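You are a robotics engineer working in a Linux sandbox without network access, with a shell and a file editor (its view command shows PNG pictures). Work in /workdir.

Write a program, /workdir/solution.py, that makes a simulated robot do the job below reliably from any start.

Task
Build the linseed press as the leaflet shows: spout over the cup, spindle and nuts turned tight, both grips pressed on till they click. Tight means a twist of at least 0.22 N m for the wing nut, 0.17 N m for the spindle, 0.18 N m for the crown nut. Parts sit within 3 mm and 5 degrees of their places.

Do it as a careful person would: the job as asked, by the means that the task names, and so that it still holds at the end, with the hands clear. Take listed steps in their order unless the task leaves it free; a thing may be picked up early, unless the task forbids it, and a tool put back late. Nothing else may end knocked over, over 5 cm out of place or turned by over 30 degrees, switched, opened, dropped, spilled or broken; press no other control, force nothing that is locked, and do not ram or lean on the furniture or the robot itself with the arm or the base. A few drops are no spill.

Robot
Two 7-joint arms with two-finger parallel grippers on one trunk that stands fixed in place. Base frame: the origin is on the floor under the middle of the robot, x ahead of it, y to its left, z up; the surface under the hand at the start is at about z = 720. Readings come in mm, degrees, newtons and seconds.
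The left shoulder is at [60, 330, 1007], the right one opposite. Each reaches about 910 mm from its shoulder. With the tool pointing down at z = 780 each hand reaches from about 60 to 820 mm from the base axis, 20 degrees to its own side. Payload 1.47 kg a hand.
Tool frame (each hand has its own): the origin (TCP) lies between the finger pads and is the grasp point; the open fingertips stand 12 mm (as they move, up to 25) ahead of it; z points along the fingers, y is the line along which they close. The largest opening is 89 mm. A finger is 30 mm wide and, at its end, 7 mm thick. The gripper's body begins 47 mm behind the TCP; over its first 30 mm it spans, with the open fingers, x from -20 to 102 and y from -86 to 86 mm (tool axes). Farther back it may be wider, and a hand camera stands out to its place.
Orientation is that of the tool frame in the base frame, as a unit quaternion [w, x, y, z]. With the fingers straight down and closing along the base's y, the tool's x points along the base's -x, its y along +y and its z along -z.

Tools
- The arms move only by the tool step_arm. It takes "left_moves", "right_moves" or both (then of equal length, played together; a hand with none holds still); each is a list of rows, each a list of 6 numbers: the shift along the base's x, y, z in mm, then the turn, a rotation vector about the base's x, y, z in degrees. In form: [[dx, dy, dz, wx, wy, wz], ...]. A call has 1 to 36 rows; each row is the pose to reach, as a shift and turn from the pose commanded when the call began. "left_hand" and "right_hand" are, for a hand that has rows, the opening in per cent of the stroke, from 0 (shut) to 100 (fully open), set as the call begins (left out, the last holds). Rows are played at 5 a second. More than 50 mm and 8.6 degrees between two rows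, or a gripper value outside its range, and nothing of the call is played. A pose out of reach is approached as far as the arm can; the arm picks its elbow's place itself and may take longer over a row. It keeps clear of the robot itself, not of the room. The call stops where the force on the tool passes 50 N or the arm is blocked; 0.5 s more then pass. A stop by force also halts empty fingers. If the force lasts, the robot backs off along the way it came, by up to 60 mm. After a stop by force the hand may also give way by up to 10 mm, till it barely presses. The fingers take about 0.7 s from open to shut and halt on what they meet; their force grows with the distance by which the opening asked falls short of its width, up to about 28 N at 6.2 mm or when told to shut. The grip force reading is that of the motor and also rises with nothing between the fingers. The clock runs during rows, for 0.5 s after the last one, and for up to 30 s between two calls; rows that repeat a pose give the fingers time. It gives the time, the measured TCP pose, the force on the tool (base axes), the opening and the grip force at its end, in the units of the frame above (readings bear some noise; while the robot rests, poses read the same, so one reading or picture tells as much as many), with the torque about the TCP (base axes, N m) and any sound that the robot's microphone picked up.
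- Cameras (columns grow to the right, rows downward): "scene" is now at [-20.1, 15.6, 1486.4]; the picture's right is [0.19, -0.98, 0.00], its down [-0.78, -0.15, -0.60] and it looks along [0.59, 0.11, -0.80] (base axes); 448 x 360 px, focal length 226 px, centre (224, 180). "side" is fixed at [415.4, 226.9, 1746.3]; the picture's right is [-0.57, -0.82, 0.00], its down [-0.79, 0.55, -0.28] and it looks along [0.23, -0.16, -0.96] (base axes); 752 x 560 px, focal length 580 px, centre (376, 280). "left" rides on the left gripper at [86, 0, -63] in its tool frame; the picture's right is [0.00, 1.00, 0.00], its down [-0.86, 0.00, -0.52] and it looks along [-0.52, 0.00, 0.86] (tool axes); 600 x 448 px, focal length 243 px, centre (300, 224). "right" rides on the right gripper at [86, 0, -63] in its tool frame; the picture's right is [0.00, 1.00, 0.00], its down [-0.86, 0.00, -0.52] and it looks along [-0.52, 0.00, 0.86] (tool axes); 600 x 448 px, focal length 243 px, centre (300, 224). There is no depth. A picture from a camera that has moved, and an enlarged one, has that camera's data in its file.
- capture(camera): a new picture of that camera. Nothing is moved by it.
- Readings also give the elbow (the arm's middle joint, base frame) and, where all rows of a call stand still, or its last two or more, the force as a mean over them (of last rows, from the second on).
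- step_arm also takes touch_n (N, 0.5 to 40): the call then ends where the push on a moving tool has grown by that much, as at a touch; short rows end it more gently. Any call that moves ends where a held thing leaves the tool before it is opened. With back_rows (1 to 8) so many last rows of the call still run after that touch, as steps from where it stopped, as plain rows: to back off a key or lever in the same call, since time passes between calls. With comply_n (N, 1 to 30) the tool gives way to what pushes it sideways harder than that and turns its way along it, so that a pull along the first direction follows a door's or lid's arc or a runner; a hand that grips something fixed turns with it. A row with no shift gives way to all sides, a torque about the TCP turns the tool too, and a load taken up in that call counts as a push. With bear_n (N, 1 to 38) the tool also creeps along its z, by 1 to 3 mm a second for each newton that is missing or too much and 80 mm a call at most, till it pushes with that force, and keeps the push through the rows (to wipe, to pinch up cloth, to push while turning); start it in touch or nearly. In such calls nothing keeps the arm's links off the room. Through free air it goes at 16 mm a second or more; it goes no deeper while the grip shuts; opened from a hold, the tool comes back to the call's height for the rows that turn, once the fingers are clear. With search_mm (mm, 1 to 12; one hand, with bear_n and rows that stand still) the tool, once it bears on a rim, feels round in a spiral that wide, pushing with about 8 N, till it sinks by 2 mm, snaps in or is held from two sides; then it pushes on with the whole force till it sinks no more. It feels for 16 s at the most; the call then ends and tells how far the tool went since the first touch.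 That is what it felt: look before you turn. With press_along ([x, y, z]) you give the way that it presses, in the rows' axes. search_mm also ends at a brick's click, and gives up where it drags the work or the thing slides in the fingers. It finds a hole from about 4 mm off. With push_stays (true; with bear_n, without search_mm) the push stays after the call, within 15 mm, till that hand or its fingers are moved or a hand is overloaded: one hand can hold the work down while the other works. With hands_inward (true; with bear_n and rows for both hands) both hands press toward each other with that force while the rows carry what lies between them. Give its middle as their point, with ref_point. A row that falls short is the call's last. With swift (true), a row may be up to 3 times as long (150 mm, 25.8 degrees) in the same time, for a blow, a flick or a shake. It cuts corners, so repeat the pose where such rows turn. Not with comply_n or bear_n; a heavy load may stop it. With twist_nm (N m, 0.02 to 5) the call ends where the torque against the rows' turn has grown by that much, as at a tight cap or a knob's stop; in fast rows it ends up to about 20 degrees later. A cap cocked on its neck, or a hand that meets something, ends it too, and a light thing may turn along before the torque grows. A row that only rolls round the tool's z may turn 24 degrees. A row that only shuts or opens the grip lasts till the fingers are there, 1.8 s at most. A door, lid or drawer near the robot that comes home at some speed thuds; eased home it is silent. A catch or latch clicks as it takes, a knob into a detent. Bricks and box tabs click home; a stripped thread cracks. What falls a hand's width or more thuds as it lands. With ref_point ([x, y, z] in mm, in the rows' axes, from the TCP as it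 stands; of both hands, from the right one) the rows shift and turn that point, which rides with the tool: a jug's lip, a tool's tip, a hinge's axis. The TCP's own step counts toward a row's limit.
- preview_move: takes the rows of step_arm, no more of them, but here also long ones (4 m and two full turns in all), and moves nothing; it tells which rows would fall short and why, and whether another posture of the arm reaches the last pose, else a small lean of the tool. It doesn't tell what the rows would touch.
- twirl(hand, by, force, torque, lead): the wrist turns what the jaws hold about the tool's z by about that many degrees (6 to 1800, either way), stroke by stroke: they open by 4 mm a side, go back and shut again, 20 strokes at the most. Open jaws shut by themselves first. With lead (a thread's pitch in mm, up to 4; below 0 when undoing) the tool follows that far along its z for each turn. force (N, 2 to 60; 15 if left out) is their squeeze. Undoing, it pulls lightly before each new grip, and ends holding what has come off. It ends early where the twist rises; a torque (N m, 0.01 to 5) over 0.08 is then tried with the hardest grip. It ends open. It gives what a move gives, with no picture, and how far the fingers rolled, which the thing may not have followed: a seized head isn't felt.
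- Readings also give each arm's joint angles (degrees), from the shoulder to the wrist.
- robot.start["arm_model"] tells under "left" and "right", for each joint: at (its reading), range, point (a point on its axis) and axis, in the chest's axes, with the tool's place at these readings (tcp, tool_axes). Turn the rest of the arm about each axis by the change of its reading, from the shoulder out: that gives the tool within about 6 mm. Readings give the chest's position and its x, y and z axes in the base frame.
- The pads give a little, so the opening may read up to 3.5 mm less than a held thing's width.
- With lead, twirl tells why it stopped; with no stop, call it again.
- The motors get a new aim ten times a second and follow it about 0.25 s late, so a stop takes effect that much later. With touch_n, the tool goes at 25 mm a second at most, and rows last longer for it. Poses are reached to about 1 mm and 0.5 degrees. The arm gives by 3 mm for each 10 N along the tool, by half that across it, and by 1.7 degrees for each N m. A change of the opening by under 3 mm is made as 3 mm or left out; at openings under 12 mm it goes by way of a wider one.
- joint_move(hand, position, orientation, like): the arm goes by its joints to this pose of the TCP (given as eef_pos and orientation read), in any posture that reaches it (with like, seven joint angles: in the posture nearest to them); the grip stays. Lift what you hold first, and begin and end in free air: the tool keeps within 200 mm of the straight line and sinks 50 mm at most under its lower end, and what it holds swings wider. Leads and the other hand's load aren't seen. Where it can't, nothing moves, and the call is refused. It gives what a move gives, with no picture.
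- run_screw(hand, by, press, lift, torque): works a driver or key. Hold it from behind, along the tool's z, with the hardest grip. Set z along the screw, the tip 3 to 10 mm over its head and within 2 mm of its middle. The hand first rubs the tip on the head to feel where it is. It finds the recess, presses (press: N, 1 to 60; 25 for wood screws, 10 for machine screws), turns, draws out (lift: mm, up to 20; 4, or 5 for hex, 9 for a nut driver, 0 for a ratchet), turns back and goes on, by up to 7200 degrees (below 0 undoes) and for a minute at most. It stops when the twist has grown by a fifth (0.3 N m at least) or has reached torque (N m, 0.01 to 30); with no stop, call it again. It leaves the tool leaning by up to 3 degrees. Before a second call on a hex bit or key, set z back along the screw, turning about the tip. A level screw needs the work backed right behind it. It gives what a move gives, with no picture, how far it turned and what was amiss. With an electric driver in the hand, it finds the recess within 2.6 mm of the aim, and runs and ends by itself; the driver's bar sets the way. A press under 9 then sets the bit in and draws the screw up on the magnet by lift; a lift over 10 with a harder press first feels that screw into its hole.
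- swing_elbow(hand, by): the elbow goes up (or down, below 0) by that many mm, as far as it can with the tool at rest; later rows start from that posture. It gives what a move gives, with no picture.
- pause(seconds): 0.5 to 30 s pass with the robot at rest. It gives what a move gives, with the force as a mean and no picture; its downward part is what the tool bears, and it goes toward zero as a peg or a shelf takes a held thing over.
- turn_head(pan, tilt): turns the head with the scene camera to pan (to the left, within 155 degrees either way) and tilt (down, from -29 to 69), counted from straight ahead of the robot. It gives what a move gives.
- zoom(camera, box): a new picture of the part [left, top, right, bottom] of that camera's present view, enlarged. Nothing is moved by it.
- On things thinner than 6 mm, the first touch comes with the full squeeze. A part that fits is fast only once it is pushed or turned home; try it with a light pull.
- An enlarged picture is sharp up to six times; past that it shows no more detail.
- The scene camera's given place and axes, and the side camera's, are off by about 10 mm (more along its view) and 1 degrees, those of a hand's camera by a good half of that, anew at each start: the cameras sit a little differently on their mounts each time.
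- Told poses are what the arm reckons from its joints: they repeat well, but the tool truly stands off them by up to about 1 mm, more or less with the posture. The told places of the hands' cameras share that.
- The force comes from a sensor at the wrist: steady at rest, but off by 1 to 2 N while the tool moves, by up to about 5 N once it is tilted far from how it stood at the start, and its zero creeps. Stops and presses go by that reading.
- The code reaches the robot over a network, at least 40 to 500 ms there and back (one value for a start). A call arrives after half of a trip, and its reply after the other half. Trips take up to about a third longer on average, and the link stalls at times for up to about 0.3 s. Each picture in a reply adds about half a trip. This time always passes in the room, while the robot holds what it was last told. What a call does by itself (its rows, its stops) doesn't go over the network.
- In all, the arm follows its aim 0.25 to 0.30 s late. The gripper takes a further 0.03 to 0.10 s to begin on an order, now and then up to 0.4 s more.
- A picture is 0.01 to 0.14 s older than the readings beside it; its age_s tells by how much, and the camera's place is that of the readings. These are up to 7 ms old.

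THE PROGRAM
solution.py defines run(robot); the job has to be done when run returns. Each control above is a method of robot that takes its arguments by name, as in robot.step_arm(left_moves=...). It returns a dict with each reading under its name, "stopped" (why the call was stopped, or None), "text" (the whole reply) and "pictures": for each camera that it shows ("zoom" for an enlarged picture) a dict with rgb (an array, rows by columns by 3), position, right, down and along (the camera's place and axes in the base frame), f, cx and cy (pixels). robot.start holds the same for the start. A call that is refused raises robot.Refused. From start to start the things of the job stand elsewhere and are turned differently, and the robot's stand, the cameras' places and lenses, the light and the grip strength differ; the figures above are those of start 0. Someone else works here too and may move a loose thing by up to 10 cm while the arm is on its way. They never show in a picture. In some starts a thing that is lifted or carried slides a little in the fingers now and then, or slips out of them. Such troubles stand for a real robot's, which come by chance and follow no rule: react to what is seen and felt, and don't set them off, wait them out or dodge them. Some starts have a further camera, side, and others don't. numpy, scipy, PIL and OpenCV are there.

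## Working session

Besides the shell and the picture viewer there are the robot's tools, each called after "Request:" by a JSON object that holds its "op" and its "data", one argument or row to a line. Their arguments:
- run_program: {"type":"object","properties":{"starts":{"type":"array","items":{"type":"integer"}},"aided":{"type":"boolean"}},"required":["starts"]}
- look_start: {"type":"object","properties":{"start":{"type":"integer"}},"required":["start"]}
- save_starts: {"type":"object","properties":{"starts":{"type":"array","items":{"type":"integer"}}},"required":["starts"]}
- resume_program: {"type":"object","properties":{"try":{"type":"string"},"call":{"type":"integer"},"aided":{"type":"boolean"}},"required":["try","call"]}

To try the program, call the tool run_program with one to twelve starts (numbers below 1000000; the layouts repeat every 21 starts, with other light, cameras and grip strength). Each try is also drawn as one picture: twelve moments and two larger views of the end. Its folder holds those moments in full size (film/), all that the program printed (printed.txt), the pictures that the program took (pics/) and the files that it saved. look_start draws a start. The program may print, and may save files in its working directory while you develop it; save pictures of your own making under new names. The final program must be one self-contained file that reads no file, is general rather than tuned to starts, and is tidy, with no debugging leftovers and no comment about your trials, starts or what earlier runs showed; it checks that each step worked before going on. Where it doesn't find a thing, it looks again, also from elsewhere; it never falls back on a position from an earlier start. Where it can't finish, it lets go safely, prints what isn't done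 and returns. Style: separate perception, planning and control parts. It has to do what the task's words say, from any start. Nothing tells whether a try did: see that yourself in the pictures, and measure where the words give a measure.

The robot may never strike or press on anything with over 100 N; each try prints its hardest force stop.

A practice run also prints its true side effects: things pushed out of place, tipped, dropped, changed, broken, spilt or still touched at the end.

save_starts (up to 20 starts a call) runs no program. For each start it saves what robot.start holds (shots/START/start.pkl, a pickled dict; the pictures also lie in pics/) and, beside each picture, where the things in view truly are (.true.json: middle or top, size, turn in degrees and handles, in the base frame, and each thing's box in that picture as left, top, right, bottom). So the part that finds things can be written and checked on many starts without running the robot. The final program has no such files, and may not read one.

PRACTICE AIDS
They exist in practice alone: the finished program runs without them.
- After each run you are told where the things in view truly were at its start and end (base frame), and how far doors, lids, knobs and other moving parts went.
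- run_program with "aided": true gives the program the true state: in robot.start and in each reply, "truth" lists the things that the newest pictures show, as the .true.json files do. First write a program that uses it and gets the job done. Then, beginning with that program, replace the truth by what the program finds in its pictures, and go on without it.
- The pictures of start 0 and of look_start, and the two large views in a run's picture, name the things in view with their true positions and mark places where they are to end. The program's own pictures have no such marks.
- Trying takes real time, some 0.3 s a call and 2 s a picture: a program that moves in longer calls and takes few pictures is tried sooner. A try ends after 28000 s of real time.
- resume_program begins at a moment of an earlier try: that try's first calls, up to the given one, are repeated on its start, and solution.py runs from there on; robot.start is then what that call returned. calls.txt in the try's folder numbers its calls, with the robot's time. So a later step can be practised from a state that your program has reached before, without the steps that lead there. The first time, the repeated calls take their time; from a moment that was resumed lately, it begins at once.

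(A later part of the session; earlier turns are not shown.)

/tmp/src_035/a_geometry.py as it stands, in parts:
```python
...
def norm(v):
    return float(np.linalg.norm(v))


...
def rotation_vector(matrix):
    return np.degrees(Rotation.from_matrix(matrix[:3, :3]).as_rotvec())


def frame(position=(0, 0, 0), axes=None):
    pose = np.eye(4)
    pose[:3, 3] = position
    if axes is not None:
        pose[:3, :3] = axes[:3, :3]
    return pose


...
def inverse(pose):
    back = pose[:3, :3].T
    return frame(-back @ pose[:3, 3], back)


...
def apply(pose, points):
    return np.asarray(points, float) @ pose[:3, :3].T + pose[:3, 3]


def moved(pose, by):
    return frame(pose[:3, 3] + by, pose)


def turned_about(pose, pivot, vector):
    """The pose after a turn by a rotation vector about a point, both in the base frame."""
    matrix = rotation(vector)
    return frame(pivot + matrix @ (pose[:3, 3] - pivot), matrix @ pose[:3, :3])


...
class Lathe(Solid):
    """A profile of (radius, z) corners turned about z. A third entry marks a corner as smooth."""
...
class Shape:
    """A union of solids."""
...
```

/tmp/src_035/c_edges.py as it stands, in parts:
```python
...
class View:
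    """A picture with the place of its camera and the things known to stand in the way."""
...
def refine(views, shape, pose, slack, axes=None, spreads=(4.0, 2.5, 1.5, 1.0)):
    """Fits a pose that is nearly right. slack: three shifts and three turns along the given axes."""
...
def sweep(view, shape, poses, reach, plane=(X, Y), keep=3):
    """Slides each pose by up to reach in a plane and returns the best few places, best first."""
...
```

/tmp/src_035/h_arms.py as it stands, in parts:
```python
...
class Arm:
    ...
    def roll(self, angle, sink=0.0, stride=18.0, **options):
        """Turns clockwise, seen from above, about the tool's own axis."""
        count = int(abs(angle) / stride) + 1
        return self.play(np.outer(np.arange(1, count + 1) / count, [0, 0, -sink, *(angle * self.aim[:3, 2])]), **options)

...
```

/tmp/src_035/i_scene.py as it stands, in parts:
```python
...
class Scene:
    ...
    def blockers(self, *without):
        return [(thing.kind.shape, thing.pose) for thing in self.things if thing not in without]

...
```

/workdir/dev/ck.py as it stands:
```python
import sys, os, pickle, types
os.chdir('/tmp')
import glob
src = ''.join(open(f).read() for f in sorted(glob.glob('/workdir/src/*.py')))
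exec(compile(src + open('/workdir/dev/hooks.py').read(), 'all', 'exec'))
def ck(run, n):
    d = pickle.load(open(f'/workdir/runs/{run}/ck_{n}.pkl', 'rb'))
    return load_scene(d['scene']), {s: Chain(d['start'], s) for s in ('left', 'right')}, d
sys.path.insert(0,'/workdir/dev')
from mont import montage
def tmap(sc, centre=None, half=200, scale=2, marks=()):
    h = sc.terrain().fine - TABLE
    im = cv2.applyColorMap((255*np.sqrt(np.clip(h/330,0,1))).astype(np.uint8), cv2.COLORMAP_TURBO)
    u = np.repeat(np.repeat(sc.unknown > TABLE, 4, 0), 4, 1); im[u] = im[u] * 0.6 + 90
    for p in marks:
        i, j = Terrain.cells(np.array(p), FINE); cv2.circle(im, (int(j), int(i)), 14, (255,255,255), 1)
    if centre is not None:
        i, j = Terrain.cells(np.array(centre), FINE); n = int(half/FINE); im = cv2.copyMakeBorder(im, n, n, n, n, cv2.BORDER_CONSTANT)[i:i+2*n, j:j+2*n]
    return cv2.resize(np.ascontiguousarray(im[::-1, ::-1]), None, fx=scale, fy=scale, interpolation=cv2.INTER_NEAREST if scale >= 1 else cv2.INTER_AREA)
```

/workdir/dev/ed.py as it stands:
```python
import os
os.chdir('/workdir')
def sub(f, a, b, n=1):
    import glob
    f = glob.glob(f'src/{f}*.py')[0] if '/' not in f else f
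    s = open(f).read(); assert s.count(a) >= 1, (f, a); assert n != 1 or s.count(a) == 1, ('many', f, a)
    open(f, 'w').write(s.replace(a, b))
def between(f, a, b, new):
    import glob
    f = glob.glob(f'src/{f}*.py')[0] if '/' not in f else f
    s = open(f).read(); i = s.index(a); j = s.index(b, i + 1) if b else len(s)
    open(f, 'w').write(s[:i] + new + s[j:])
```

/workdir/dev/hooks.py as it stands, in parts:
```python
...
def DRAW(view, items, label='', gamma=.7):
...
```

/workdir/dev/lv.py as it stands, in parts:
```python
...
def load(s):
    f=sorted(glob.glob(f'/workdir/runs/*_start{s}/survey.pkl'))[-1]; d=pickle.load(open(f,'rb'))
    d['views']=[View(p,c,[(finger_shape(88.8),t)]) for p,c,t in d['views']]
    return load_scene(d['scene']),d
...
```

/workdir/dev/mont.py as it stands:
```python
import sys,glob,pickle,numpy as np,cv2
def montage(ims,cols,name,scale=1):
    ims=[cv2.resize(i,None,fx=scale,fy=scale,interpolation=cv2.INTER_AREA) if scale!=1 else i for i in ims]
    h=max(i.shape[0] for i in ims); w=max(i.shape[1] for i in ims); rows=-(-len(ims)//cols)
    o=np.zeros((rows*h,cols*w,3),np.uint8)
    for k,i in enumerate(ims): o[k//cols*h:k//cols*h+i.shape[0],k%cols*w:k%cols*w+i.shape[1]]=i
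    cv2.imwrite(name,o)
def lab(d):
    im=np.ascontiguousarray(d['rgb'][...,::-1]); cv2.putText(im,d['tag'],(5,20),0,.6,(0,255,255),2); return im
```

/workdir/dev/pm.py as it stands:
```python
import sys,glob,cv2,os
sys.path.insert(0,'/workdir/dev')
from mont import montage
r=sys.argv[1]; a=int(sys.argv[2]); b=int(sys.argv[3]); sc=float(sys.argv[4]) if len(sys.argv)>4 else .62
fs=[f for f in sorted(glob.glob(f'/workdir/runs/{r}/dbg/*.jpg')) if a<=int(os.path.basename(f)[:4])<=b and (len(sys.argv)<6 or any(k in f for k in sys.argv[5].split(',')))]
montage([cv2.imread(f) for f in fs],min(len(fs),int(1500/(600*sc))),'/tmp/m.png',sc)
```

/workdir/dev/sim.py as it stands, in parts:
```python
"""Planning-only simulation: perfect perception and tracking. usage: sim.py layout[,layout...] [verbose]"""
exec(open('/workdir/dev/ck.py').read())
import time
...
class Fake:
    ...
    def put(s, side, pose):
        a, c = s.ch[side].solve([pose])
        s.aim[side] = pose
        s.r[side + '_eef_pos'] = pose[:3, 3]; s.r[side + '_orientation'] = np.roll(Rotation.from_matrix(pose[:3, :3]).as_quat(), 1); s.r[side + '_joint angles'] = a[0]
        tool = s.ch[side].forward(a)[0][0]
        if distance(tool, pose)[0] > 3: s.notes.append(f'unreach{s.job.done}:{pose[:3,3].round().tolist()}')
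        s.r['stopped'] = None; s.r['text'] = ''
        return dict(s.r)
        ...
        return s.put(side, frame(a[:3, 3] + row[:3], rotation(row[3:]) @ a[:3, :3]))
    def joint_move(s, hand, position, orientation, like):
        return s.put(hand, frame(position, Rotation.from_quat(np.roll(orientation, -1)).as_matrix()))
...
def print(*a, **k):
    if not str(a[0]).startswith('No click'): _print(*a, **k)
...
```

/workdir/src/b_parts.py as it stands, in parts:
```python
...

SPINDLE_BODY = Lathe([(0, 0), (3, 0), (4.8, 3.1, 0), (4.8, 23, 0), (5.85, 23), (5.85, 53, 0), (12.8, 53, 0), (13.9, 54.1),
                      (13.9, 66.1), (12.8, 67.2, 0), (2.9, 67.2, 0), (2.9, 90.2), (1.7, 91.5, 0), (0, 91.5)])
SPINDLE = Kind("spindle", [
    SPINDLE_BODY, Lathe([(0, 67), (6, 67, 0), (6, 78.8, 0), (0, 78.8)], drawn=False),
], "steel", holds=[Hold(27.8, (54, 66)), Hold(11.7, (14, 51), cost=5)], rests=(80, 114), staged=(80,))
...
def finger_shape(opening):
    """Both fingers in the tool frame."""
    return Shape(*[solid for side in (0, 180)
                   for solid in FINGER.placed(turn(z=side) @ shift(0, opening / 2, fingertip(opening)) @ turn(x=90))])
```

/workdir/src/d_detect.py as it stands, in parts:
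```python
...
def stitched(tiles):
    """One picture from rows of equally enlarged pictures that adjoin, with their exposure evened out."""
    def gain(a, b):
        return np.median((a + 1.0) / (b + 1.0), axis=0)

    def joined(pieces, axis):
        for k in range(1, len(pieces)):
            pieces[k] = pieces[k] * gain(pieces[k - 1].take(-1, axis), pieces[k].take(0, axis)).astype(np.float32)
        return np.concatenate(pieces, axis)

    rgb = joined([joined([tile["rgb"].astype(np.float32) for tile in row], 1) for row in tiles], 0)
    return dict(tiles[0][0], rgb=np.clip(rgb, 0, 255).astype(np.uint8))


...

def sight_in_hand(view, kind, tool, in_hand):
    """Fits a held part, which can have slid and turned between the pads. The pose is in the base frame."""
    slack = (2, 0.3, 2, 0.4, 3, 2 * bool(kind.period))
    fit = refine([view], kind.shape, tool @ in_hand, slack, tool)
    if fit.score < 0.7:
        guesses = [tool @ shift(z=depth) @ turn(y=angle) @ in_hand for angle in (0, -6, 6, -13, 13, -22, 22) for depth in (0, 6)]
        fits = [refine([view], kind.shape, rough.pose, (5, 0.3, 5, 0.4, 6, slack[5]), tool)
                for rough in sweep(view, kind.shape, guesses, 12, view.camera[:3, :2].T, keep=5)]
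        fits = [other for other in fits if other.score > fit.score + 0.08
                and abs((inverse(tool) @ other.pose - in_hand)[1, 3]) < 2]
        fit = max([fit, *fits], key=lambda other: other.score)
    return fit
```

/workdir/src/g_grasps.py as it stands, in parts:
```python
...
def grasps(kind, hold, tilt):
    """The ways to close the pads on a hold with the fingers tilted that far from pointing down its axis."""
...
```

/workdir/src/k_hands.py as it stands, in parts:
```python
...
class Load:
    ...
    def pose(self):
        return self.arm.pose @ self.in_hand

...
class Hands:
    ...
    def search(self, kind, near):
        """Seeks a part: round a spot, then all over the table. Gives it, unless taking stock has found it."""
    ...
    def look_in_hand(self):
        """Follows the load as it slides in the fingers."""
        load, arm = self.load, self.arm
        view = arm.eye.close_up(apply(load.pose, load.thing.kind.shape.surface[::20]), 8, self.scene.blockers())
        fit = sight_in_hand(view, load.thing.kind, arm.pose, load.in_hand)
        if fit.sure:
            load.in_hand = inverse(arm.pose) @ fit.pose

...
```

View /tmp/m.png

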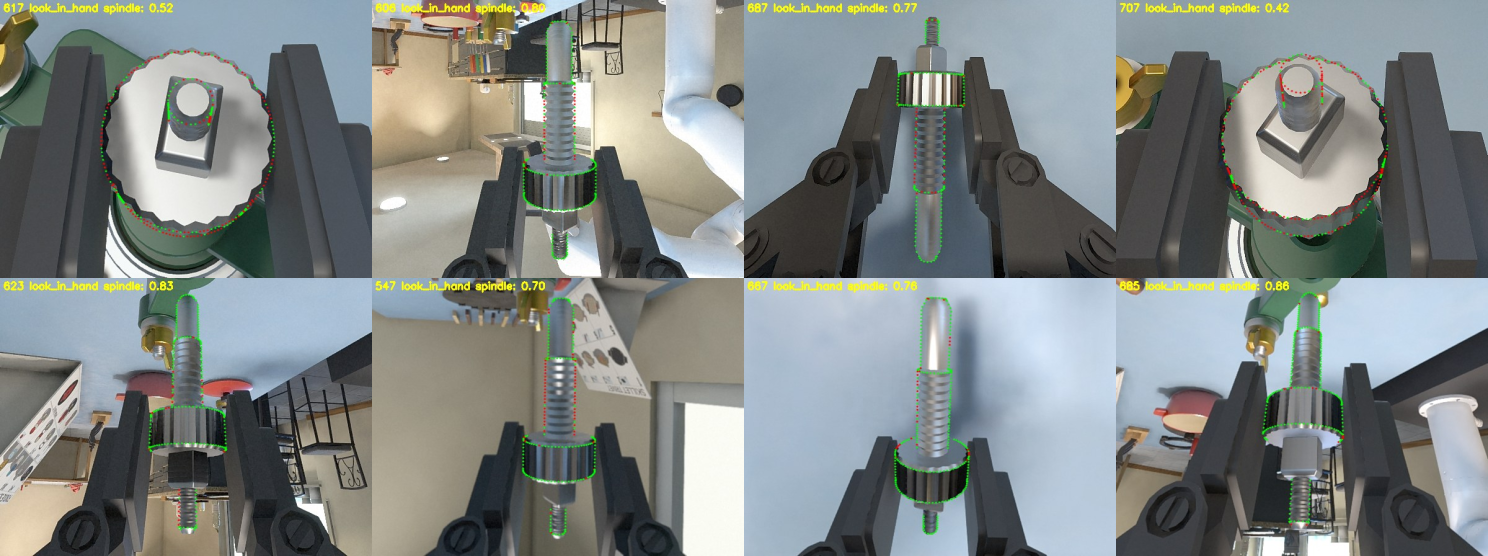

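```bash
cd /workdir; cat > dev/ih.py <<'E'
exec(open('/workdir/dev/ck.py').read())
import json
from PIL import Image
def pic(run, n):
    f = f'/workdir/runs/{run}/pics/{n:03d}_zoom'
    j = json.load(open(f + '.json')); j['rgb'] = np.array(Image.open(f + '.png').convert('RGB')); return j
def tool_of(j, d, side, mount0):
    cam = frame(j['position'], np.column_stack([j['right'], j['down'], j['along']]))
    return cam @ inverse(mount0)
def case(run, n, ckn, side, tcpx, tilt):
    sc, ch, d = ck(run, ckn); j = pic(run, n); s = d['start']; p = s['pictures'][side]
    t0 = frame(s[side + '_eef_pos'], Rotation.from_quat(np.roll(s[side + '_orientation'], -1)).as_matrix())
    m0 = inverse(t0) @ frame(p['position'], np.column_stack([p['right'], p['down'], p['along']]))
    tool = tool_of(j, d, side, m0); u, _, vt = np.linalg.svd(tool[:3, :3]); tool[:3, :3] = u @ vt
    g = min((g for g in grasps(SPINDLE, SPINDLE.holds[0], tilt) if g.pose[0, 3] * tcpx > 0), key=lambda g: norm(g.pose[:3, 3] - (tcpx, 0, 71)))
    return View(j, tool @ d['mounts'][side], [(finger_shape(27.4), tool)] + sc.blockers()), tool, inverse(g.pose)
cases = [case('029_start0', 617, 604, 'right', 15, 60), case('029_start10', 707, 46, 'right', 15, 60)] + [case('029_start5', n, 543, 'left', 15, 60) for n in (558, 574)]
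cases += [case('029_start1', 606, 595, 'right', -15, 60), case('029_start3', 547, 534, 'right', -15, 60)]
bodies = {
 'old': [(13.9, 54.1), (13.9, 66.1), (12.8, 67.2, 0), (2.9, 67.2, 0), (2.9, 90.2), (1.7, 91.5, 0), (0, 91.5)],
 'top': [(13.9, 54.1), (13.9, 66.1), (12.8, 67.2, 0), (2.9, 67.2, 0), (2.9, 90.2, 0), (2.0, 91.5), (0, 91.5)],
 'top2': [(13.7, 54.1), (13.7, 66.1, 0), (12.8, 67.2), (2.9, 67.2, 0), (2.9, 90.2, 0), (2.0, 91.5), (0, 91.5)],
}
ims = []
for name, b in bodies.items():
    shape = Shape(Lathe([(0, 0), (3, 0), (4.8, 3.1, 0), (4.8, 23, 0), (5.85, 23), (5.85, 53, 0), (12.8, 53, 0)] + b), SPINDLE.shape.solids[1])
    print(name)
    for view, tool, ih in cases:
        out = []
        for a in range(-12, 13, 4):
            p = tool @ ih; p = turned_about(p, apply(p, 60 * Z), a * tool[:3, 1])
            f = refine([view], shape, p, (2, .3, 2, .4, 3, 0), tool, (7., 4., 2.5, 1.5, 1.))
            w = tool[:3, 1] @ rotation_vector(f.pose @ inverse(tool @ ih)); out.append((f.score, w, f))
        s, w, f = max(out, key=lambda e: e[0])
        print('  ', ' '.join(f'{s:.2f}/{w:+.0f}' for s, w, _ in out), '| tip', tool[:3,:3].T @ (f.pose - tool @ ih)[:3, 3], 'collar', tool[:3,:3].T @ (apply(f.pose, 60*Z) - apply(tool @ ih, 60*Z)))
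        if name != 'old' and len(ims) % 4 == cases.index((view, tool, ih)) if False else name != 'old':
            DRAW(view, [(shape, f.pose)], 'x'); ims.append(cv2.imread(sorted(glob.glob('/tmp/dbg/0000_x*'))[0]))
montage([im for k, im in enumerate(ims) if k % 6 < 4], 4, '/tmp/m.png', .62)
E
python3 dev/ih.py 2>&1 | tail -n 30; cat /tmp/all.txt
```

```text
Traceback (most recent call last):
  File "/workdir/dev/ih.py", line 17, in <module>
    cases = [case('029_start0', 617, 604, 'right', 15, 60), case('029_start10', 707, 46, 'right', 15, 60)] + [case('029_start5', n, 543, 'left', 15, 60) for n in (558, 574)]
             ~~~~^^^^^^^^^^^^^^^^^^^^^^^^^^^^^^^^^^^^^^^^^
  File "/workdir/dev/ih.py", line 11, in case
    sc, ch, d = ck(run, ckn); j = pic(run, n); s = d['start']; p = s['pictures'][side]
                                  ~~~^^^^^^^^
  File "/workdir/dev/ih.py", line 6, in pic
    j = json.load(open(f + '.json')); j['rgb'] = np.array(Image.open(f + '.png').convert('RGB')); return j
                  ~~~~^^^^^^^^^^^^^
FileNotFoundError: [Errno 2] No such file or directory: '/workdir/runs/029_start0/pics/617_zoom.json'
```

View /tmp/m.png

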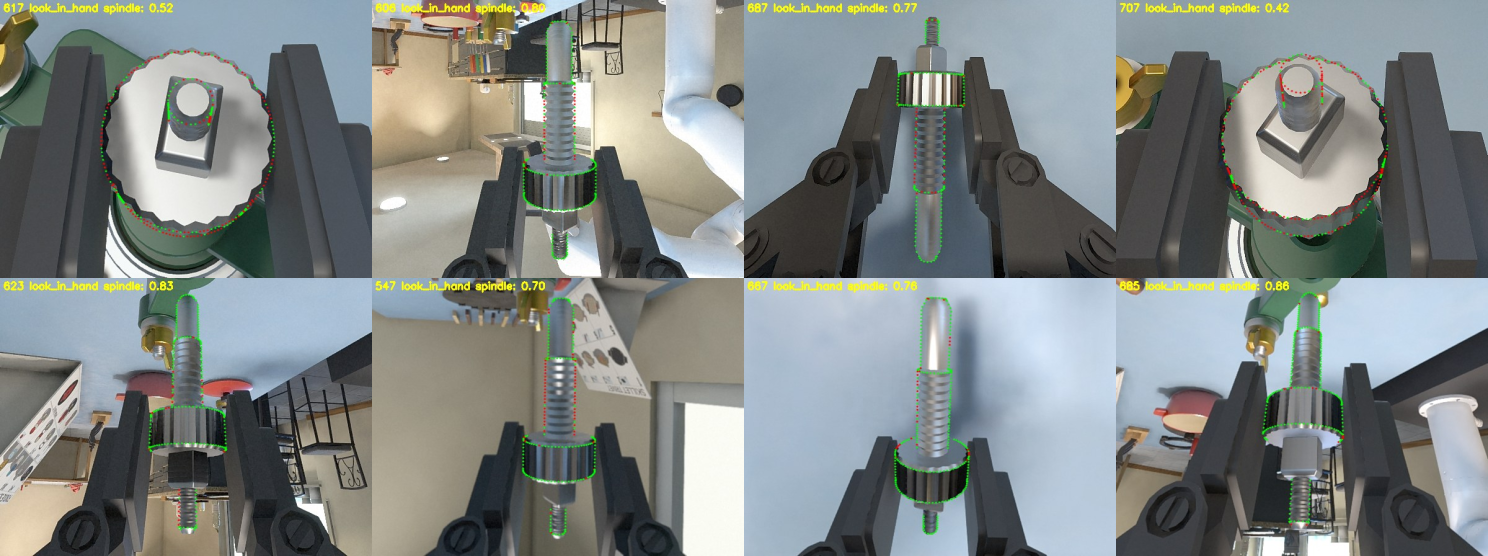

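```bash
cd /workdir; ls runs/029_start0/pics | grep json | tr '\n' ' ' | sed 's/_zoom.json//g' | cut -c1-900; echo; grep -c zoom runs/029_start0/calls.txt; ls runs/029_start5/pics | grep json | tr '\n' ' ' | sed 's/_zoom.json//g' | cut -c1-900;  grep -n "" runs/029_start0/calls.txt | sed -n 614,620p
```

```text
000_left.json 000_right.json 000_scene.json 000_side.json 006 008 010 011 014 015 016 017 018 019 020_left.json 024 026 028 029 031 032 033 034 035 036 037_right.json 040 041 042 043 044_left.json 046 047 048 049 050_right.json 055 065 067 068 074 081 091 094 100 109 118 121 122 127 132 142 144 145 152 158 171 172 173 174 178 182 187 197 199 200 207 212 220 222 223 230 235 244 246 247 254 259 268 278 283 286 290 299 300 306 311 314 318 327 329 330 338 343 352 354 355 362 368 376 378 379 387 392 400 402 403 410 415 423 425 426 432 437 446 448 449 456 461 469 471 472 555 561 569 571 572 656 660 667 669 670 686 736 740 743 746 754 756 757 764 769 781 784 789 796 798 799 807 859 863 866 870 881 883 884 896 907 911 920 922 923 934 947 

156
000_left.json 000_right.json 000_scene.json 000_side.json 006 008 011 012 014 015 016 017 018 020 021_left.json 025 027 030 031 033 034 035 036 037 038 040_right.json 042 043 044 045 046_left.json 049 050 051 052 053_right.json 058 069 071 072 079 085 095 098 099 105 110 119 122 123 130 136 145 148 149 155 161 169 172 173 179 186 195 197 199 205 211 219 221 222 227 233 241 243 244 252 259 268 270 271 281 286 298 302 306 315 317 318 328 333 343 345 346 352 358 366 368 369 376 381 388 390 391 398 403 411 414 415 498 503 511 513 514 597 603 612 614 615 619 623 625 626 630 635 637 638 648 702 706 709 712 719 721 722 730 735 743 745 746 815 819 822 827 836 838 839 850 860 864 872 880 896 898 899 909 920 
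614:614 915.6 s joint_move
615:615 915.7 s zoom
616:616 917.1 s step_arm
617:617 917.2 s zoom
618:618 917.4 s zoom
619:619 919.1 s step_arm
620:620 921.5 s step_arm
```

```bash
cd /workdir; python3 - <<'E'
s=open('dev/ih.py').read()
s=s.replace("""    f = f'/workdir/runs/{run}/pics/{n:03d}_zoom'
""","""    calls = [int(l.split()[0]) for l in open(f'/workdir/runs/{run}/calls.txt') if l.split()[-1] == 'zoom']
    f = sorted(glob.glob(f'/workdir/runs/{run}/pics/*_zoom.json'), key=lambda p: int(os.path.basename(p).split('_')[0]))[calls.index(n)][:-5]
""")
open('dev/ih.py','w').write(s)
E
python3 dev/ih.py 2>&1 | tail -n 30; cat /tmp/all.txt
```

```text
Traceback (most recent call last):
  File "/workdir/dev/ih.py", line 19, in <module>
    cases += [case('029_start1', 606, 595, 'right', -15, 60), case('029_start3', 547, 534, 'right', -15, 60)]
              ~~~~^^^^^^^^^^^^^^^^^^^^^^^^^^^^^^^^^^^^^^^^^^
  File "/workdir/dev/ih.py", line 12, in case
    sc, ch, d = ck(run, ckn); j = pic(run, n); s = d['start']; p = s['pictures'][side]
                ~~^^^^^^^^^^
  File "<string>", line 7, in ck
FileNotFoundError: [Errno 2] No such file or directory: '/workdir/runs/029_start1/ck_595.pkl'
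```

```bash
cd /workdir; sed -i "s/606, 595, /606, 46, /; s/547, 534, /547, 46, /; s/ + sc.blockers())/)/" dev/ih.py; python3 dev/ih.py 2>&1 | tail -n 30; cat /tmp/all.txt
```

```text
old
   0.38/-8 0.38/-8 0.42/-4 0.45/-3 0.51/+5 0.39/+10 0.46/+14 | tip [-3.14  0.59  9.17] collar [-5.97  0.2   4.74]
   0.38/-10 0.44/-7 0.38/-4 0.46/-4 0.44/+5 0.49/+8 0.51/+12 | tip [ 6.44  0.02 11.37] collar [-1.03 -0.07  1.11]
   0.33/-12 0.33/-11 0.41/-2 0.55/+5 0.53/+6 0.55/+8 0.47/+16 | tip [ 3.2  -0.33 10.35] collar [-1.63  0.02  3.23]
   0.30/-15 0.40/-5 0.42/-2 0.49/+3 0.55/+7 0.45/+10 0.49/+15 | tip [ 3.88 -0.23  7.91] collar [-0.19 -0.1   1.77]
   0.80/+0 0.80/+0 0.80/+0 0.80/+0 0.80/+0 0.79/+1 0.78/+1 | tip [ 0.25  0.13 -0.63] collar [ 0.09  0.12 -0.35]
   0.70/-0 0.70/-0 0.70/-0 0.70/-0 0.69/+0 0.69/+0 0.70/+0 | tip [-0.14  0.03  0.66] collar [ 0.07 -0.11  0.29]
top
   0.42/-7 0.43/-6 0.44/-5 0.46/+1 0.43/+1 0.41/+12 0.37/+14 | tip [-4.62 -0.16  5.13] collar [-5.24  0.1   4.09]
   0.42/-7 0.45/-7 0.44/-4 0.54/-0 0.45/+7 0.47/+7 0.51/+12 | tip [-0.41 -0.14 -0.02] collar [-0.26 -0.13  0.24]
   0.32/-11 0.33/-11 0.41/-2 0.53/+5 0.53/+5 0.46/+10 0.50/+18 | tip [ 2.17 -0.29  6.67] collar [-0.41  0.03  2.59]
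   0.33/-11 0.40/-5 0.48/+3 0.48/+3 0.49/+9 0.50/+9 0.49/+17 | tip [ 5.41 -0.4   8.6 ] collar [0.3  0.02 1.12]
   0.80/+1 0.80/+1 0.80/+1 0.80/+1 0.80/+1 0.80/+1 0.80/+1 | tip [ 0.38  0.12 -0.85] collar [-0.01  0.13 -0.17]
   0.70/+0 0.70/+0 0.70/+0 0.70/+0 0.70/+0 0.70/+0 0.70/+0 | tip [-0.01  0.04  0.45] collar [-0.1  -0.11  0.61]
top2
   0.35/-8 0.34/-7 0.50/+0 0.49/+0 0.45/+0 0.44/+10 0.47/+15 | tip [ 1.26 -0.41 -1.58] collar [ 1.05 -0.04 -1.95]
   0.39/-6 0.47/-2 0.53/+0 0.53/+0 0.53/+0 0.41/+8 0.49/+15 | tip [ 1.51 -0.25 -0.89] collar [ 1.35 -0.08 -1.17]
   0.36/-9 0.36/-9 0.44/+4 0.57/+5 0.56/+5 0.44/+10 0.50/+17 | tip [ 3.36 -0.19  5.66] collar [0.69 0.05 1.45]
   0.32/-8 0.43/-1 0.50/+3 0.50/+3 0.47/+10 0.46/+10 0.49/+17 | tip [4.47 0.27 2.29] collar [ 2.76 -0.09 -0.48]
   0.76/+1 0.76/+1 0.76/+1 0.76/+1 0.76/+1 0.76/+1 0.76/+1 | tip [ 0.64  0.11 -1.23] collar [ 0.16  0.12 -0.38]
   0.65/-4 0.64/-4 0.64/-4 0.69/-0 0.56/+3 0.57/+3 0.57/+3 | tip [0.03 0.03 0.36] collar [ 0.27 -0.17 -0.06]
```

View /tmp/m.png

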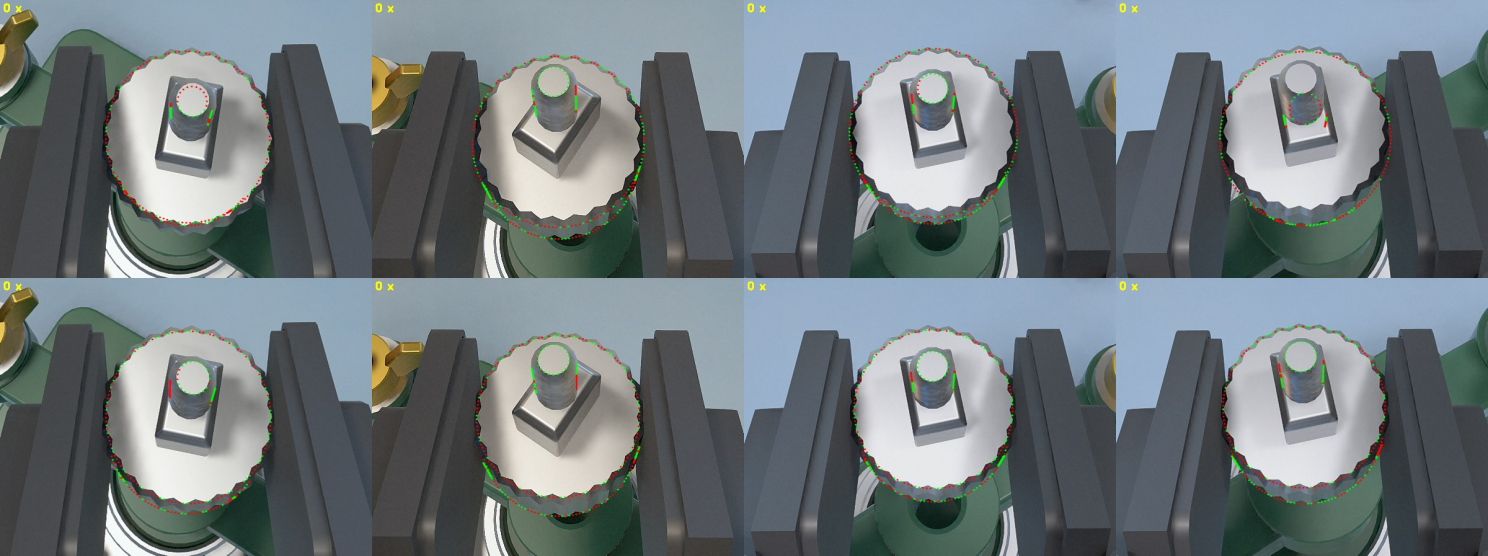

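```bash
cd /workdir; python3 - <<'E'
exec(open('dev/ed.py').read())
sub('b_', '''(12.8, 53, 0), (13.9, 54.1),
                      (13.9, 66.1), (12.8, 67.2, 0), (2.9, 67.2, 0), (2.9, 90.2), (1.7, 91.5, 0), (0, 91.5)])''',
'''(12.8, 53, 0), (13.8, 54.1),
                      (13.8, 66.1, 0), (12.8, 67.2), (2.9, 67.2, 0), (2.9, 90.2, 0), (2, 91.5), (0, 91.5)])''')
between('d_', 'def sight_in_hand', None, '''def sight_in_hand(view, kind, tool, in_hand):
    """Fits a held part, which can have slid and turned between the pads. The pose is in the base frame."""
    slack, pads = (2, 0.3, 2, 0.4, 3, 2 * bool(kind.period)), apply(tool, 16 * Z)
    fit = refine([view], kind.shape, tool @ in_hand, slack, tool)
    if fit.score > 0.7:
        return fit

    def turned(angles):
        return [turned_about(tool @ in_hand, pads, angle * tool[:3, 1]) for angle in angles]

    guesses = [moved(pose, depth * tool[:3, 2]) for pose in turned((0, -6, 6, -13, 13, -22, 22)) for depth in (0, 6)]
    nearby = [(refine([view], kind.shape, pose, slack, tool), 0.04) for pose in turned((-4, 4))]
    farther = [(refine([view], kind.shape, rough.pose, (5, 0.3, 5, 0.4, 6, slack[5]), tool), 0.09)
               for rough in sweep(view, kind.shape, guesses, 12, view.camera[:3, :2].T, keep=5)]
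    between_pads = [(other, doubt) for other, doubt in nearby + farther if abs((inverse(tool) @ other.pose - in_hand)[1, 3]) < 2]
    return max([(fit, 0), *between_pads], key=lambda entry: entry[0].score - entry[1])[0]
''')
sub('k_', '''        if fit.sure:
            load.in_hand''', '''        if fit.sure or (fit.score > 0.46 and fit.points > 250):
            load.in_hand''')
s=open('dev/ih.py').read()
s=s[:s.index('bodies = {')]+'''
for view, tool, ih in cases:
    f = sight_in_hand(view, SPINDLE, tool, ih); print(f'{f.score:.2f}', f.points, round(tool[:3, 1] @ rotation_vector(f.pose @ inverse(tool @ ih)), 1), 'tip', tool[:3,:3].T @ (f.pose - tool @ ih)[:3, 3])
'''
open('dev/ih.py','w').write(s)
E
python3 dev/ih.py 2>&1 | tail -n 30; cat /tmp/all.txt;  N=40 W=200 ./lg 029_start3 0 9999 "TROUBLE|STEP 1[5-9]"
```

```text
0.52 288 0.3 tip [ 0.85 -0.17 -1.4 ]
0.55 302 0.4 tip [ 1.46 -0.27 -0.57]
0.57 292 4.8 tip [ 3.16 -0.17  6.07]
0.53 299 3.1 tip [4.08 0.34 2.62]
0.77 232 0.8 tip [ 0.48  0.11 -1.01]
0.69 231 -0.2 tip [0.06 0.03 0.31]
[534] =========== STEP 15 spindle cpu 47 wall 1693
[543] TROUBLE J was refused: it found no way there; nothing moved
[625] =========== STEP 16 bar cpu 49 wall 2038
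[650] TROUBLE the place for the bar is not clearly seen
[663] =========== STEP 17 crown nut cpu 52 wall 2170
[746] =========== STEP 18 grip cpu 54 wall 2592
[761] TROUBLE J was refused: it found no way there; nothing moved
[762] TROUBLE J was refused: it found no way there; nothing moved
[790] =========== STEP 19 grip cpu 58 wall 2688
[800] TROUBLE J was refused: it found no way there; nothing moved
```

```bash
cd /workdir; N=60 W=200 ./lg 029_start3 625 663 "FIT|TROUBLE|PLAN|LOWER|STOP"; python3 dev/pm.py 029_start3 626 663
```

```text
[625] FIT check spindle 0.65 n=235 at [626.8 -105.7 849.4] d [0.6 0.1 0.7] w [-0.4 -0.4 0.]
[632] FIT <genexpr> guide 0.57 n=283 at [626.2 -105.8 848.] d [-0.2 -0.5 -0.7] w [0. 0. -1.] yaw 70.3
[632] FIT <genexpr> guide 0.58 n=283 at [626.2 -105.9 847.9] d [0.4 0.3 -0.8] w [0. 0. 3.6] yaw 71.0
[632] FIT <genexpr> guide 0.56 n=280 at [626.1 -106.4 847.4] d [0.3 1. -1.3] w [0. 0. -11.9] yaw 71.4
[632] FIT <genexpr> guide 0.57 n=279 at [626.1 -106.2 847.5] d [0.3 1.2 -1.2] w [0. 0. -8.1] yaw 71.2
[632] FIT <genexpr> guide 0.57 n=283 at [626.1 -105.7 848.] d [-0.1 -0.8 -0.7] w [0. 0. -1.1] yaw 70.3
[632] FIT <genexpr> guide 0.57 n=283 at [626.2 -105.7 848.] d [-0.1 -0.8 -0.7] w [0. 0. -5.] yaw 70.3
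[632] FIT <genexpr> guide 0.56 n=283 at [626.1 -105.7 848.] d [0.3 -1.3 -0.7] w [0. 0. 2.8] yaw 70.1
[632] FIT <genexpr> guide 0.57 n=283 at [626.1 -105.7 848.] d [0.3 -1.2 -0.7] w [0. 0. 6.8] yaw 70.1
[632] PLAN bar 0.1s (right 6.2 lean 0 0 tcp [0.0 0.0 30.0] w 22.8 from [533.0 -323.0 720.0] to [626.0 -105.0 916.0] 0 38.8 34.8)
[635] FIT look_at bar 0.73 n=438 at [532.9 -323.7 720.4] d [0.4 -1.1 0.4] w [0. 0. -0.1]
[642] FIT look_at_press base 0.76 n=306 at [624.6 -103.7 720.8] d [-1.4 1.7 0.3] w [0. 0. 0.]
[644] FIT look_in_hand bar 0.71 n=500 at [624.3 -104.9 960.6] d [-0.1 -0.4 0.5] w [-0.1 0.1 0.1]
[645] FIT line_up guide 0.42 n=110 at [626.4 -102.6 850.3] d [1.8 1.2 1.6] w [0. 0. 0.]
[649] FIT find_press base 0.62 n=252 at [625.6 -105.6 720.3] d [1. -1.8 -0.2] w [0. 0. 47.7]
[650] FIT look_at_press base 0.80 n=356 at [626.4 -105. 721.] d [0.8 0.3 0.5] w [0. 0. 0.6]
[650] TROUBLE the place for the bar is not clearly seen
[653] FIT look_at_press base 0.78 n=309 at [625.9 -104.6 721.] d [-0.5 0.5 0.5] w [0. 0. -0.1]
[655] FIT look_in_hand bar 0.71 n=496 at [625.7 -104.7 960.1] d [-0. -0. -0.] w [-0. 0. -0.]
[656] FIT line_up guide 0.58 n=111 at [626.2 -104.4 849.3] d [0.3 0.2 0.6] w [0. 0. 0.]
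[659] 1348.4 s r 3x[-0. 0. -10.3] {touch_n: 4} -> [626.6 -104.9 953.1] F [-0.8 -0.3 -2.0] w 22.7 [20 28 2 81 -1 71 -49] STOP touch; the commanded pose now lies on the rows line as far along as the too
[660] LOWER True -0.9 (short 0.0)
[663] FIT check bar 0.70 n=483 at [625.9 -105. 916.1] d [-0.3 -0.5 0.2] w [-0.1 0.1 -1.1]
[663] PLAN crown nut 0.2s (right 3.4 lean 0 0 tcp [0.0 0.0 30.0] w 26.8 from [475.0 217.0 720.0] to [626.0 -105.0 928.0] 0 42.8 38.8)
```

View /tmp/m.png

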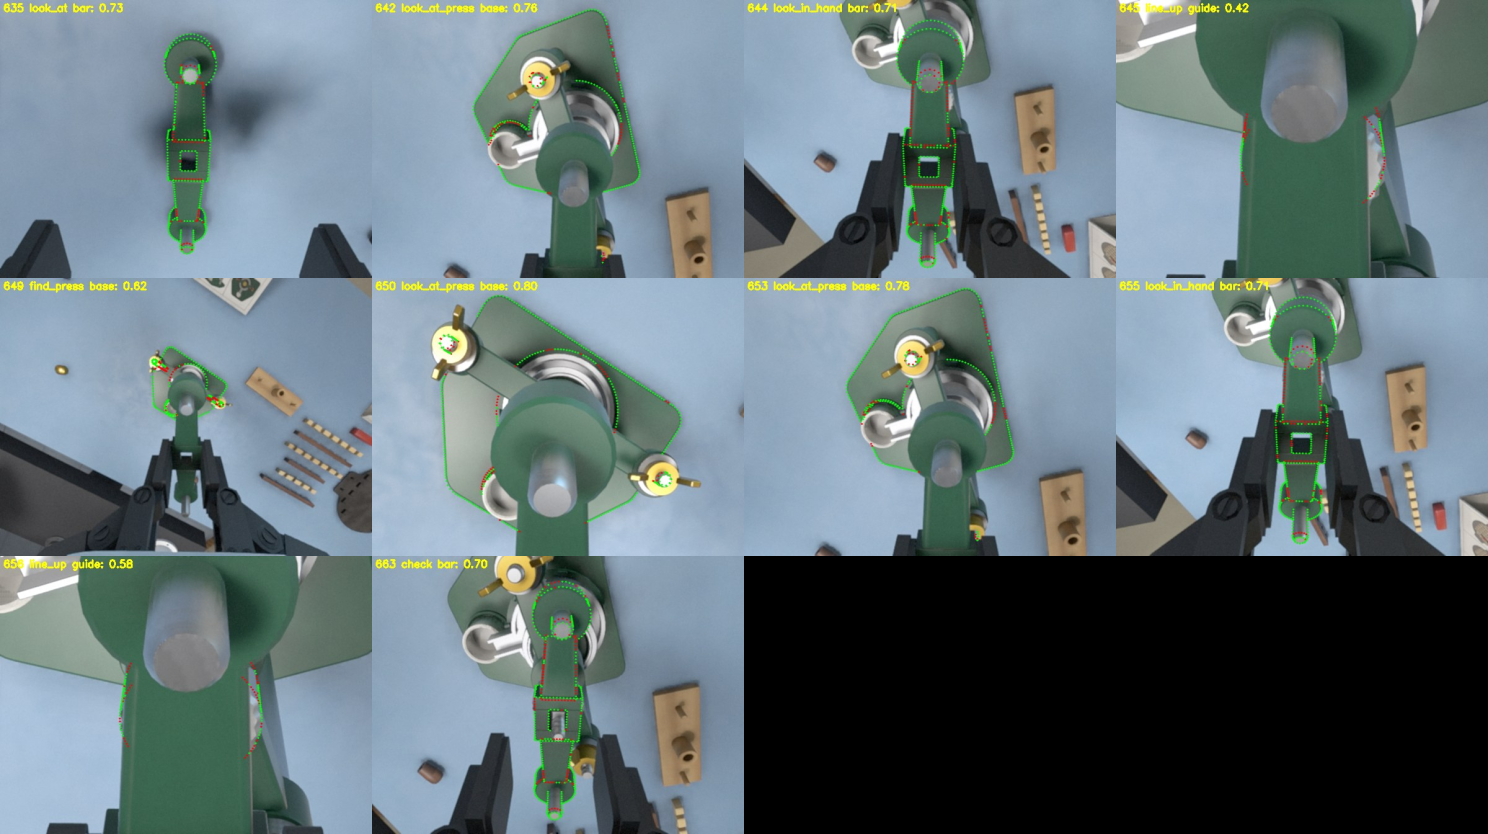

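```bash
cd /workdir; cat > dev/st.py <<'E'
import sys,glob,re,collections
pat=sys.argv[1]; what=sys.argv[2]
tab=collections.defaultdict(list)
for f in sorted(glob.glob(f'/workdir/runs/{pat}/log.txt')):
    step=None
    for l in open(f):
        m=re.search(r'STEP (\d+) (.*) cpu',l)
        if m: step=(int(m[1]),m[2])
        m=re.search(r'FIT '+what+r' [a-z ]+ ([\d.]+) n=(\d+) at .* d \[(.*?)\]',l)
        if m and step:
            d=[float(x) for x in m[3].split()]; tab[step].append(f'{m[1][2:]}/{m[2]}/{(d[0]**2+d[1]**2)**.5:.1f}')
for k in sorted(tab): print(k[0],k[1],' '.join(tab[k][:int(sys.argv[3]) if len(sys.argv)>3 else 11]))
E
python3 dev/st.py '029_*' line_up; cat /tmp/all.txt
```

```text
0 cup 88/685/0.1 87/642/0.1 90/679/0.7 92/603/1.6 76/520/0.1 88/688/0.2 87/719/0.1 88/654/0.6 84/671/0.9 85/648/0.5 84/648/1.2
1 pan 89/503/0.4 82/466/0.4 87/467/1.4 88/502/1.0 91/516/1.0 84/480/0.9 82/489/0.5 82/474/0.1 85/492/1.2 85/471/0.7
2 plate 83/503/0.9 80/542/0.6 87/400/2.5 85/512/0.4 75/515/2.1 83/509/1.4 72/498/0.9 75/497/1.3 79/517/1.3 77/496/3.1
3 ring 87/565/1.1 78/570/0.8 84/578/0.4 88/539/2.1 83/532/0.4 84/477/0.5 79/571/2.5 80/538/0.1 80/507/1.4
4 puck 86/942/1.3 79/975/1.6 81/1110/0.6 69/598/1.1 82/1045/0.5 81/1102/0.9 82/1124/0.8 81/1007/0.1 80/1094/1.5
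5 ring 85/802/1.8 78/887/1.2 71/708/1.2 80/943/1.3 80/932/1.2 81/857/2.6 75/963/1.5 80/954/2.5 81/977/3.5 82/997/4.0 81/982/3.7
6 ring 50/1027/1.7 78/1139/0.8 86/867/0.9 59/980/1.2 77/1110/0.9 82/1132/1.2 78/882/0.2 80/1134/0.6 80/1156/4.8 26/1124/0.5 26/1123/0.9
7 piston 76/771/2.8 82/1007/0.5 82/1085/2.1 84/1054/1.1 72/1070/1.1 82/1045/2.1 78/1049/0.6 76/1032/2.9 81/1012/0.1
8 pillar 87/88/1.2 79/149/1.2 84/149/0.5 91/62/0.6 83/145/0.9 88/102/0.6 83/121/2.0 86/71/2.1 80/127/3.4
9 pillar 83/163/0.9 89/161/1.2 94/118/0.2 85/124/0.6 88/153/0.3 90/154/0.4 88/162/0.6 85/164/0.3 86/151/0.5
10 crosshead 00/0/0.0 00/0/0.0 00/0/0.0 00/0/0.0 99/2/0.3 00/0/0.0 86/47/4.1 74/81/4.7 81/95/0.8 83/5/0.5
11 washer 82/179/0.9 82/174/1.6 80/180/0.8 81/182/1.1 69/171/1.0 80/182/0.8 75/180/1.0
12 washer 79/171/0.7 79/178/0.9 80/184/0.4 80/178/0.9 71/177/0.2 77/178/1.3 76/192/0.6
13 wing nut 80/162/0.7 76/153/0.5 76/148/0.7 75/168/0.9 74/161/0.1 84/155/1.1 82/145/0.4
14 wing nut 77/160/0.6 78/156/0.7 70/130/0.4 67/169/0.3 70/128/0.9 84/146/1.3 79/163/1.2
15 spindle 72/221/1.1 72/396/0.1 82/209/1.1 78/371/1.3 64/492/0.4 82/259/0.5 84/259/0.2 80/232/0.5 76/436/0.4
16 bar 63/99/1.0 68/52/0.6 57/74/0.5 63/74/1.0 42/110/2.2 58/111/0.4 54/113/0.1 56/71/0.2
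17 crown nut 48/156/0.2 53/215/0.7 57/156/0.3 55/48/1.0 53/212/0.1 55/161/1.1 50/161/0.9
18 grip 74/290/0.4 79/391/0.6 75/319/0.1 80/324/1.3 60/157/2.4 77/274/1.1 61/754/0.9
19 grip 79/113/0.5 71/296/0.4 59/244/0.9 69/186/4.3 80/424/1.3 80/431/1.0 79/413/0.8 38/443/1.7 43/404/4.5 37/371/4.8 39/443/1.7
```

```bash
cd /workdir; N=30 W=220 ./lg 029_start10 600 690 "TROUBLE|STEP|PLAN|FIT"; echo; N=14 W=200 ./lg 029_start0 60 110 "TROUBLE|STEP|PLAN|FIT look_in"; cat /tmp/all.txt
```

```text
[610] FIT identify spindle spot [857.41 -153.28 720.] 0.77 n=358 mid [860.81 -155.35 731.03] lean 80
[610] PLAN spindle 0.2s None
[610] PLAN spindle 0.7s None
[610] PLAN spindle 0.7s None
[610] PLAN spindle 0.7s None
[610] PLAN spindle 0.6s (right 38.8 lean 55 55 tcp [18.0 0.0 44.0] w 27.8 from [836.0 -193.0 724.0] to [385.0 45.0 724.0] 80 43.8 39.8)
[613] FIT look_at spindle 0.75 n=202 at [844.2 -198.4 724.5] d [-0.4 -1. 0.2] w [0. 0. 0.1]
[613] FIT look_at spindle 0.75 n=202 at [844.2 -198.4 724.5] d [-0. -0. -0.2] w [-0.1 0.1 0.]
[626] FIT identify spindle spot [860.32 -156.54 720.] 0.75 n=357 mid [862.24 -156.38 730.86] lean 80
[626] TROUBLE there is no way to take the spindle
[628] PLAN spindle 0.2s None
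[628] PLAN spindle 0.6s None
[628] PLAN spindle 0.6s None
[628] PLAN spindle 0.6s None
[628] PLAN spindle 0.7s (right 37.4 lean 55 55 tcp [18.0 0.0 46.0] w 27.8 from [835.0 -193.0 724.0] to [385.0 45.0 724.0] 80 43.8 39.8)
[631] FIT look_at spindle 0.77 n=202 at [842.7 -198.4 724.6] d [-0.7 -1.2 0.4] w [-0. 0. -0.]
[631] FIT look_at spindle 0.76 n=201 at [842.7 -198.5 724.5] d [-0. -0. -0.4] w [-0.4 0.2 0.]
[644] FIT identify spindle spot [861.15 -157.91 720.] 0.74 n=362 mid [863.52 -157.97 730.91] lean 80
[644] PLAN spindle 0.2s None
[644] PLAN spindle 0.7s None
[644] PLAN spindle 0.7s None
[644] PLAN spindle 0.7s None
[644] PLAN spindle 0.7s (right 37.2 lean 55 55 tcp [18.0 0.0 46.0] w 27.8 from [834.0 -192.0 725.0] to [385.0 45.0 724.0] 80 43.8 39.8)
[647] FIT look_at spindle 0.77 n=202 at [841.4 -198.6 724.6] d [-0.7 -1. 0.1] w [0. -0. -0.]
[647] FIT look_at spindle 0.77 n=201 at [841.4 -198.6 724.6] d [0. -0. 0.] w [0. -0. 0.]
[660] FIT identify spindle spot [862.5 -158.62 720.] 0.73 n=360 mid [864.65 -159.28 730.99] lean 80
[660] PLAN spindle 0.2s None
[660] PLAN spindle 0.7s None
[660] PLAN spindle 0.7s None
[660] PLAN spindle 0.7s None

[60] FIT look_in_hand cup 0.88 n=640 at [548. 36.2 759.7] d [-0.2 0. 0.9] w [0. 0.1 0.]
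[66] =========== STEP 1 pan cpu 27 wall 152
[66] PLAN pan 0.9s (left 8.3 lean 0 0 tcp [0.0 0.0 20.0] w 84 from [704.0 445.0 720.0] to [628.0 36.0 772.0] 0 88.8 88.8)
[81] FIT look_in_hand pan 0.83 n=877 at [628.6 36.1 792.4] d [0. -0. -6.5] w [2.9 -3.3 0.1]
[81] TROUBLE the pan has slid in the fingers
[86] FIT look_in_hand pan 0.84 n=889 at [364.7 279.2 744.6] d [0.1 -0. 0.] w [0. -0.1 -0.]
[90] PLAN pan 0.3s (left 7.7 lean 0 0 tcp [0.0 0.0 20.0] w 84 from [364.0 280.0 720.0] to [628.0 36.0 772.0] 0 88.8 88.8)
[103] FIT look_in_hand pan 0.83 n=915 at [627.8 36.2 799.3] d [0.1 -0.1 1.6] w [0.1 0. 0.3]
[109] =========== STEP 2 plate cpu 30 wall 210
[109] PLAN plate 0.3s (left 8.0 lean 0 0 tcp [0.0 0.0 25.0] w 43.2 from [525.0 345.0 720.0] to [628.0 37.0 775.0] 0 59.2 49.2)
```

```bash
sleep 120; cat /tmp/s1.txt /tmp/s2.txt | cut -c1-700 | sed "s/'//g"; ps aux | grep sim.py | head -3 | cut -c1-150
```

```text
0 54s [move_aside7:pillar]
1 24s []
2 37s [grip right lean 51 at [-22.0, -18.0, 20.0] way [-49.0, 10.0, -0.0], draw_near15:spindle]
3 26s []
4 28s [move_aside15:spindle, move_aside19:grip]
5 26s [move_aside19:grip]
6 43s [rake right lean 58 at [-27.0, -2.0, 37.0] way [-50.0, -5.0, -0.0], draw_near10:crosshead, grip right lean 45 at [-8.0, 7.0, 19.0] way [-0.0, -0.0, -0.0]]
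7 30s [detour1:2/0.0s, detour2:2/0.0s, move_aside15:spindle, move_aside19:grip]
10 43s [grip right lean 40 at [-0.0, -0.0, 19.0] way [0.0, 0.0, 0.0], draw_near15:spindle, move_aside15:spindle, move_aside19:grip]
11 34s [rake right lean 58 at [-34.0, 21.0, 34.0] way [-78.0, -16.0, -0.0], draw_near1:pan, move_aside1:pan, grip right lean 60 at [-12.0, 3.0, 18.0] way [-0.0, -0.0, -0.0], draw_near14:wing nut, move_aside19:grip]
12 30s [grip right lean 0 at [-65.0, -31.0, 56.0] way [-48.0, -11.0, -0.0], move_aside19:grip]
13 27s [move_aside0:grip, move_aside1:pan]
14 26s []
15 26s [move_aside0:grip]
16 22s []
17 30s [move_aside0:grip, move_aside16:bar]
18 28s [grip right lean 25 at [4.0, 0.0, 18.0] way [-0.0, -0.0, -0.0], draw_near0:spindle, move_aside1:spindle]
19 20s [move_aside19:grip]
agent    10450  0.0  0.0   7696  3240 ?        S    23:06   0:00 timeout 570 python3 dev/sim.py 0,1,2,3,4,5,6,7,8,9
agent    10766  0.0  0.0   4320  2592 ?        S    23:11   0:00 grep sim.py
```

```bash
cd /workdir; grep -h CALIBRATE runs/02[789]_*/log.txt | awk '{print $3}' | sort | uniq -c | tr '\n' ';'; echo; grep -h TAKE_STOCK runs/02[78]_*/log.txt | cut -c1-80 | sort | uniq -c; cat /tmp/s1.txt | tail -n 2 | cut -c1-400; cat runs/029_start1/printed.txt | head -c 600; grep -h "TIGHTEN" runs/029_*/log.txt | awk '{printf "%s ", $3}'
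```

```text
      2 0.68;      1 0.69;      3 0.70;      4 0.72;      3 0.74;      3 0.75;      1 0.76;      3 0.78;      2 0.79;      6 0.80;     11 0.81;      8 0.82;      1 0.83;      7 0.84;      3 0.85;      2 0.86;      4 0.87;
      1 [105]   TAKE_STOCK {'plate': 1}
      1 [118]   TAKE_STOCK {'plate': 1}
      1 [123]   TAKE_STOCK {'plate': 1}
      1 [125]   TAKE_STOCK {'ring': 1}
      1 [142]   TAKE_STOCK {'ring': 1}
      1 [164]   TAKE_STOCK {'ring': 1}
      1 [177]   TAKE_STOCK {'puck': 1}
      1 [200]   TAKE_STOCK {'puck': 1}
      1 [233]   TAKE_STOCK {'piston': 1}
      1 [249]   TAKE_STOCK {'piston': 1}
      1 [265]   TAKE_STOCK {'pillar': 1}
      1 [272]   TAKE_STOCK {'piston': 1}
      1 [288]   TAKE_STOCK {'crosshead': 1}
      1 [293]   TAKE_STOCK {'pillar': 1}
     20 [46]   TAKE_STOCK {}
      1 [571]   TAKE_STOCK {'spindle': 1}
      1 [63]   TAKE_STOCK {'cup': 1}
      1 [80]   TAKE_STOCK {'pan': 1}
      1 [838]   TAKE_STOCK {'grip': 1}
      1 [851]   TAKE_STOCK {}
      1 [99]   TAKE_STOCK {'plate': 1}
7 30s ['detour1:2/0.0s', 'detour2:2/0.0s', 'move_aside15:spindle', 'move_aside19:grip']
8 26s ['move_aside19:grip']
The press is built.
done 20 calls 850 cpu 63 wall 2083 ['210:piston slipped out of', '455:wing nut slipped out', '571:spindle slipped out of']
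0.45 0.47 0.35 0.33 0.43 0.43 0.33 0.35 0.54 0.51 0.37 0.36 0.47 0.45 0.39 0.35 0.43 0.44 0.38 0.27 0.48 0.43 0.33 0.30 0.47 0.44 0.34 0.34 
```

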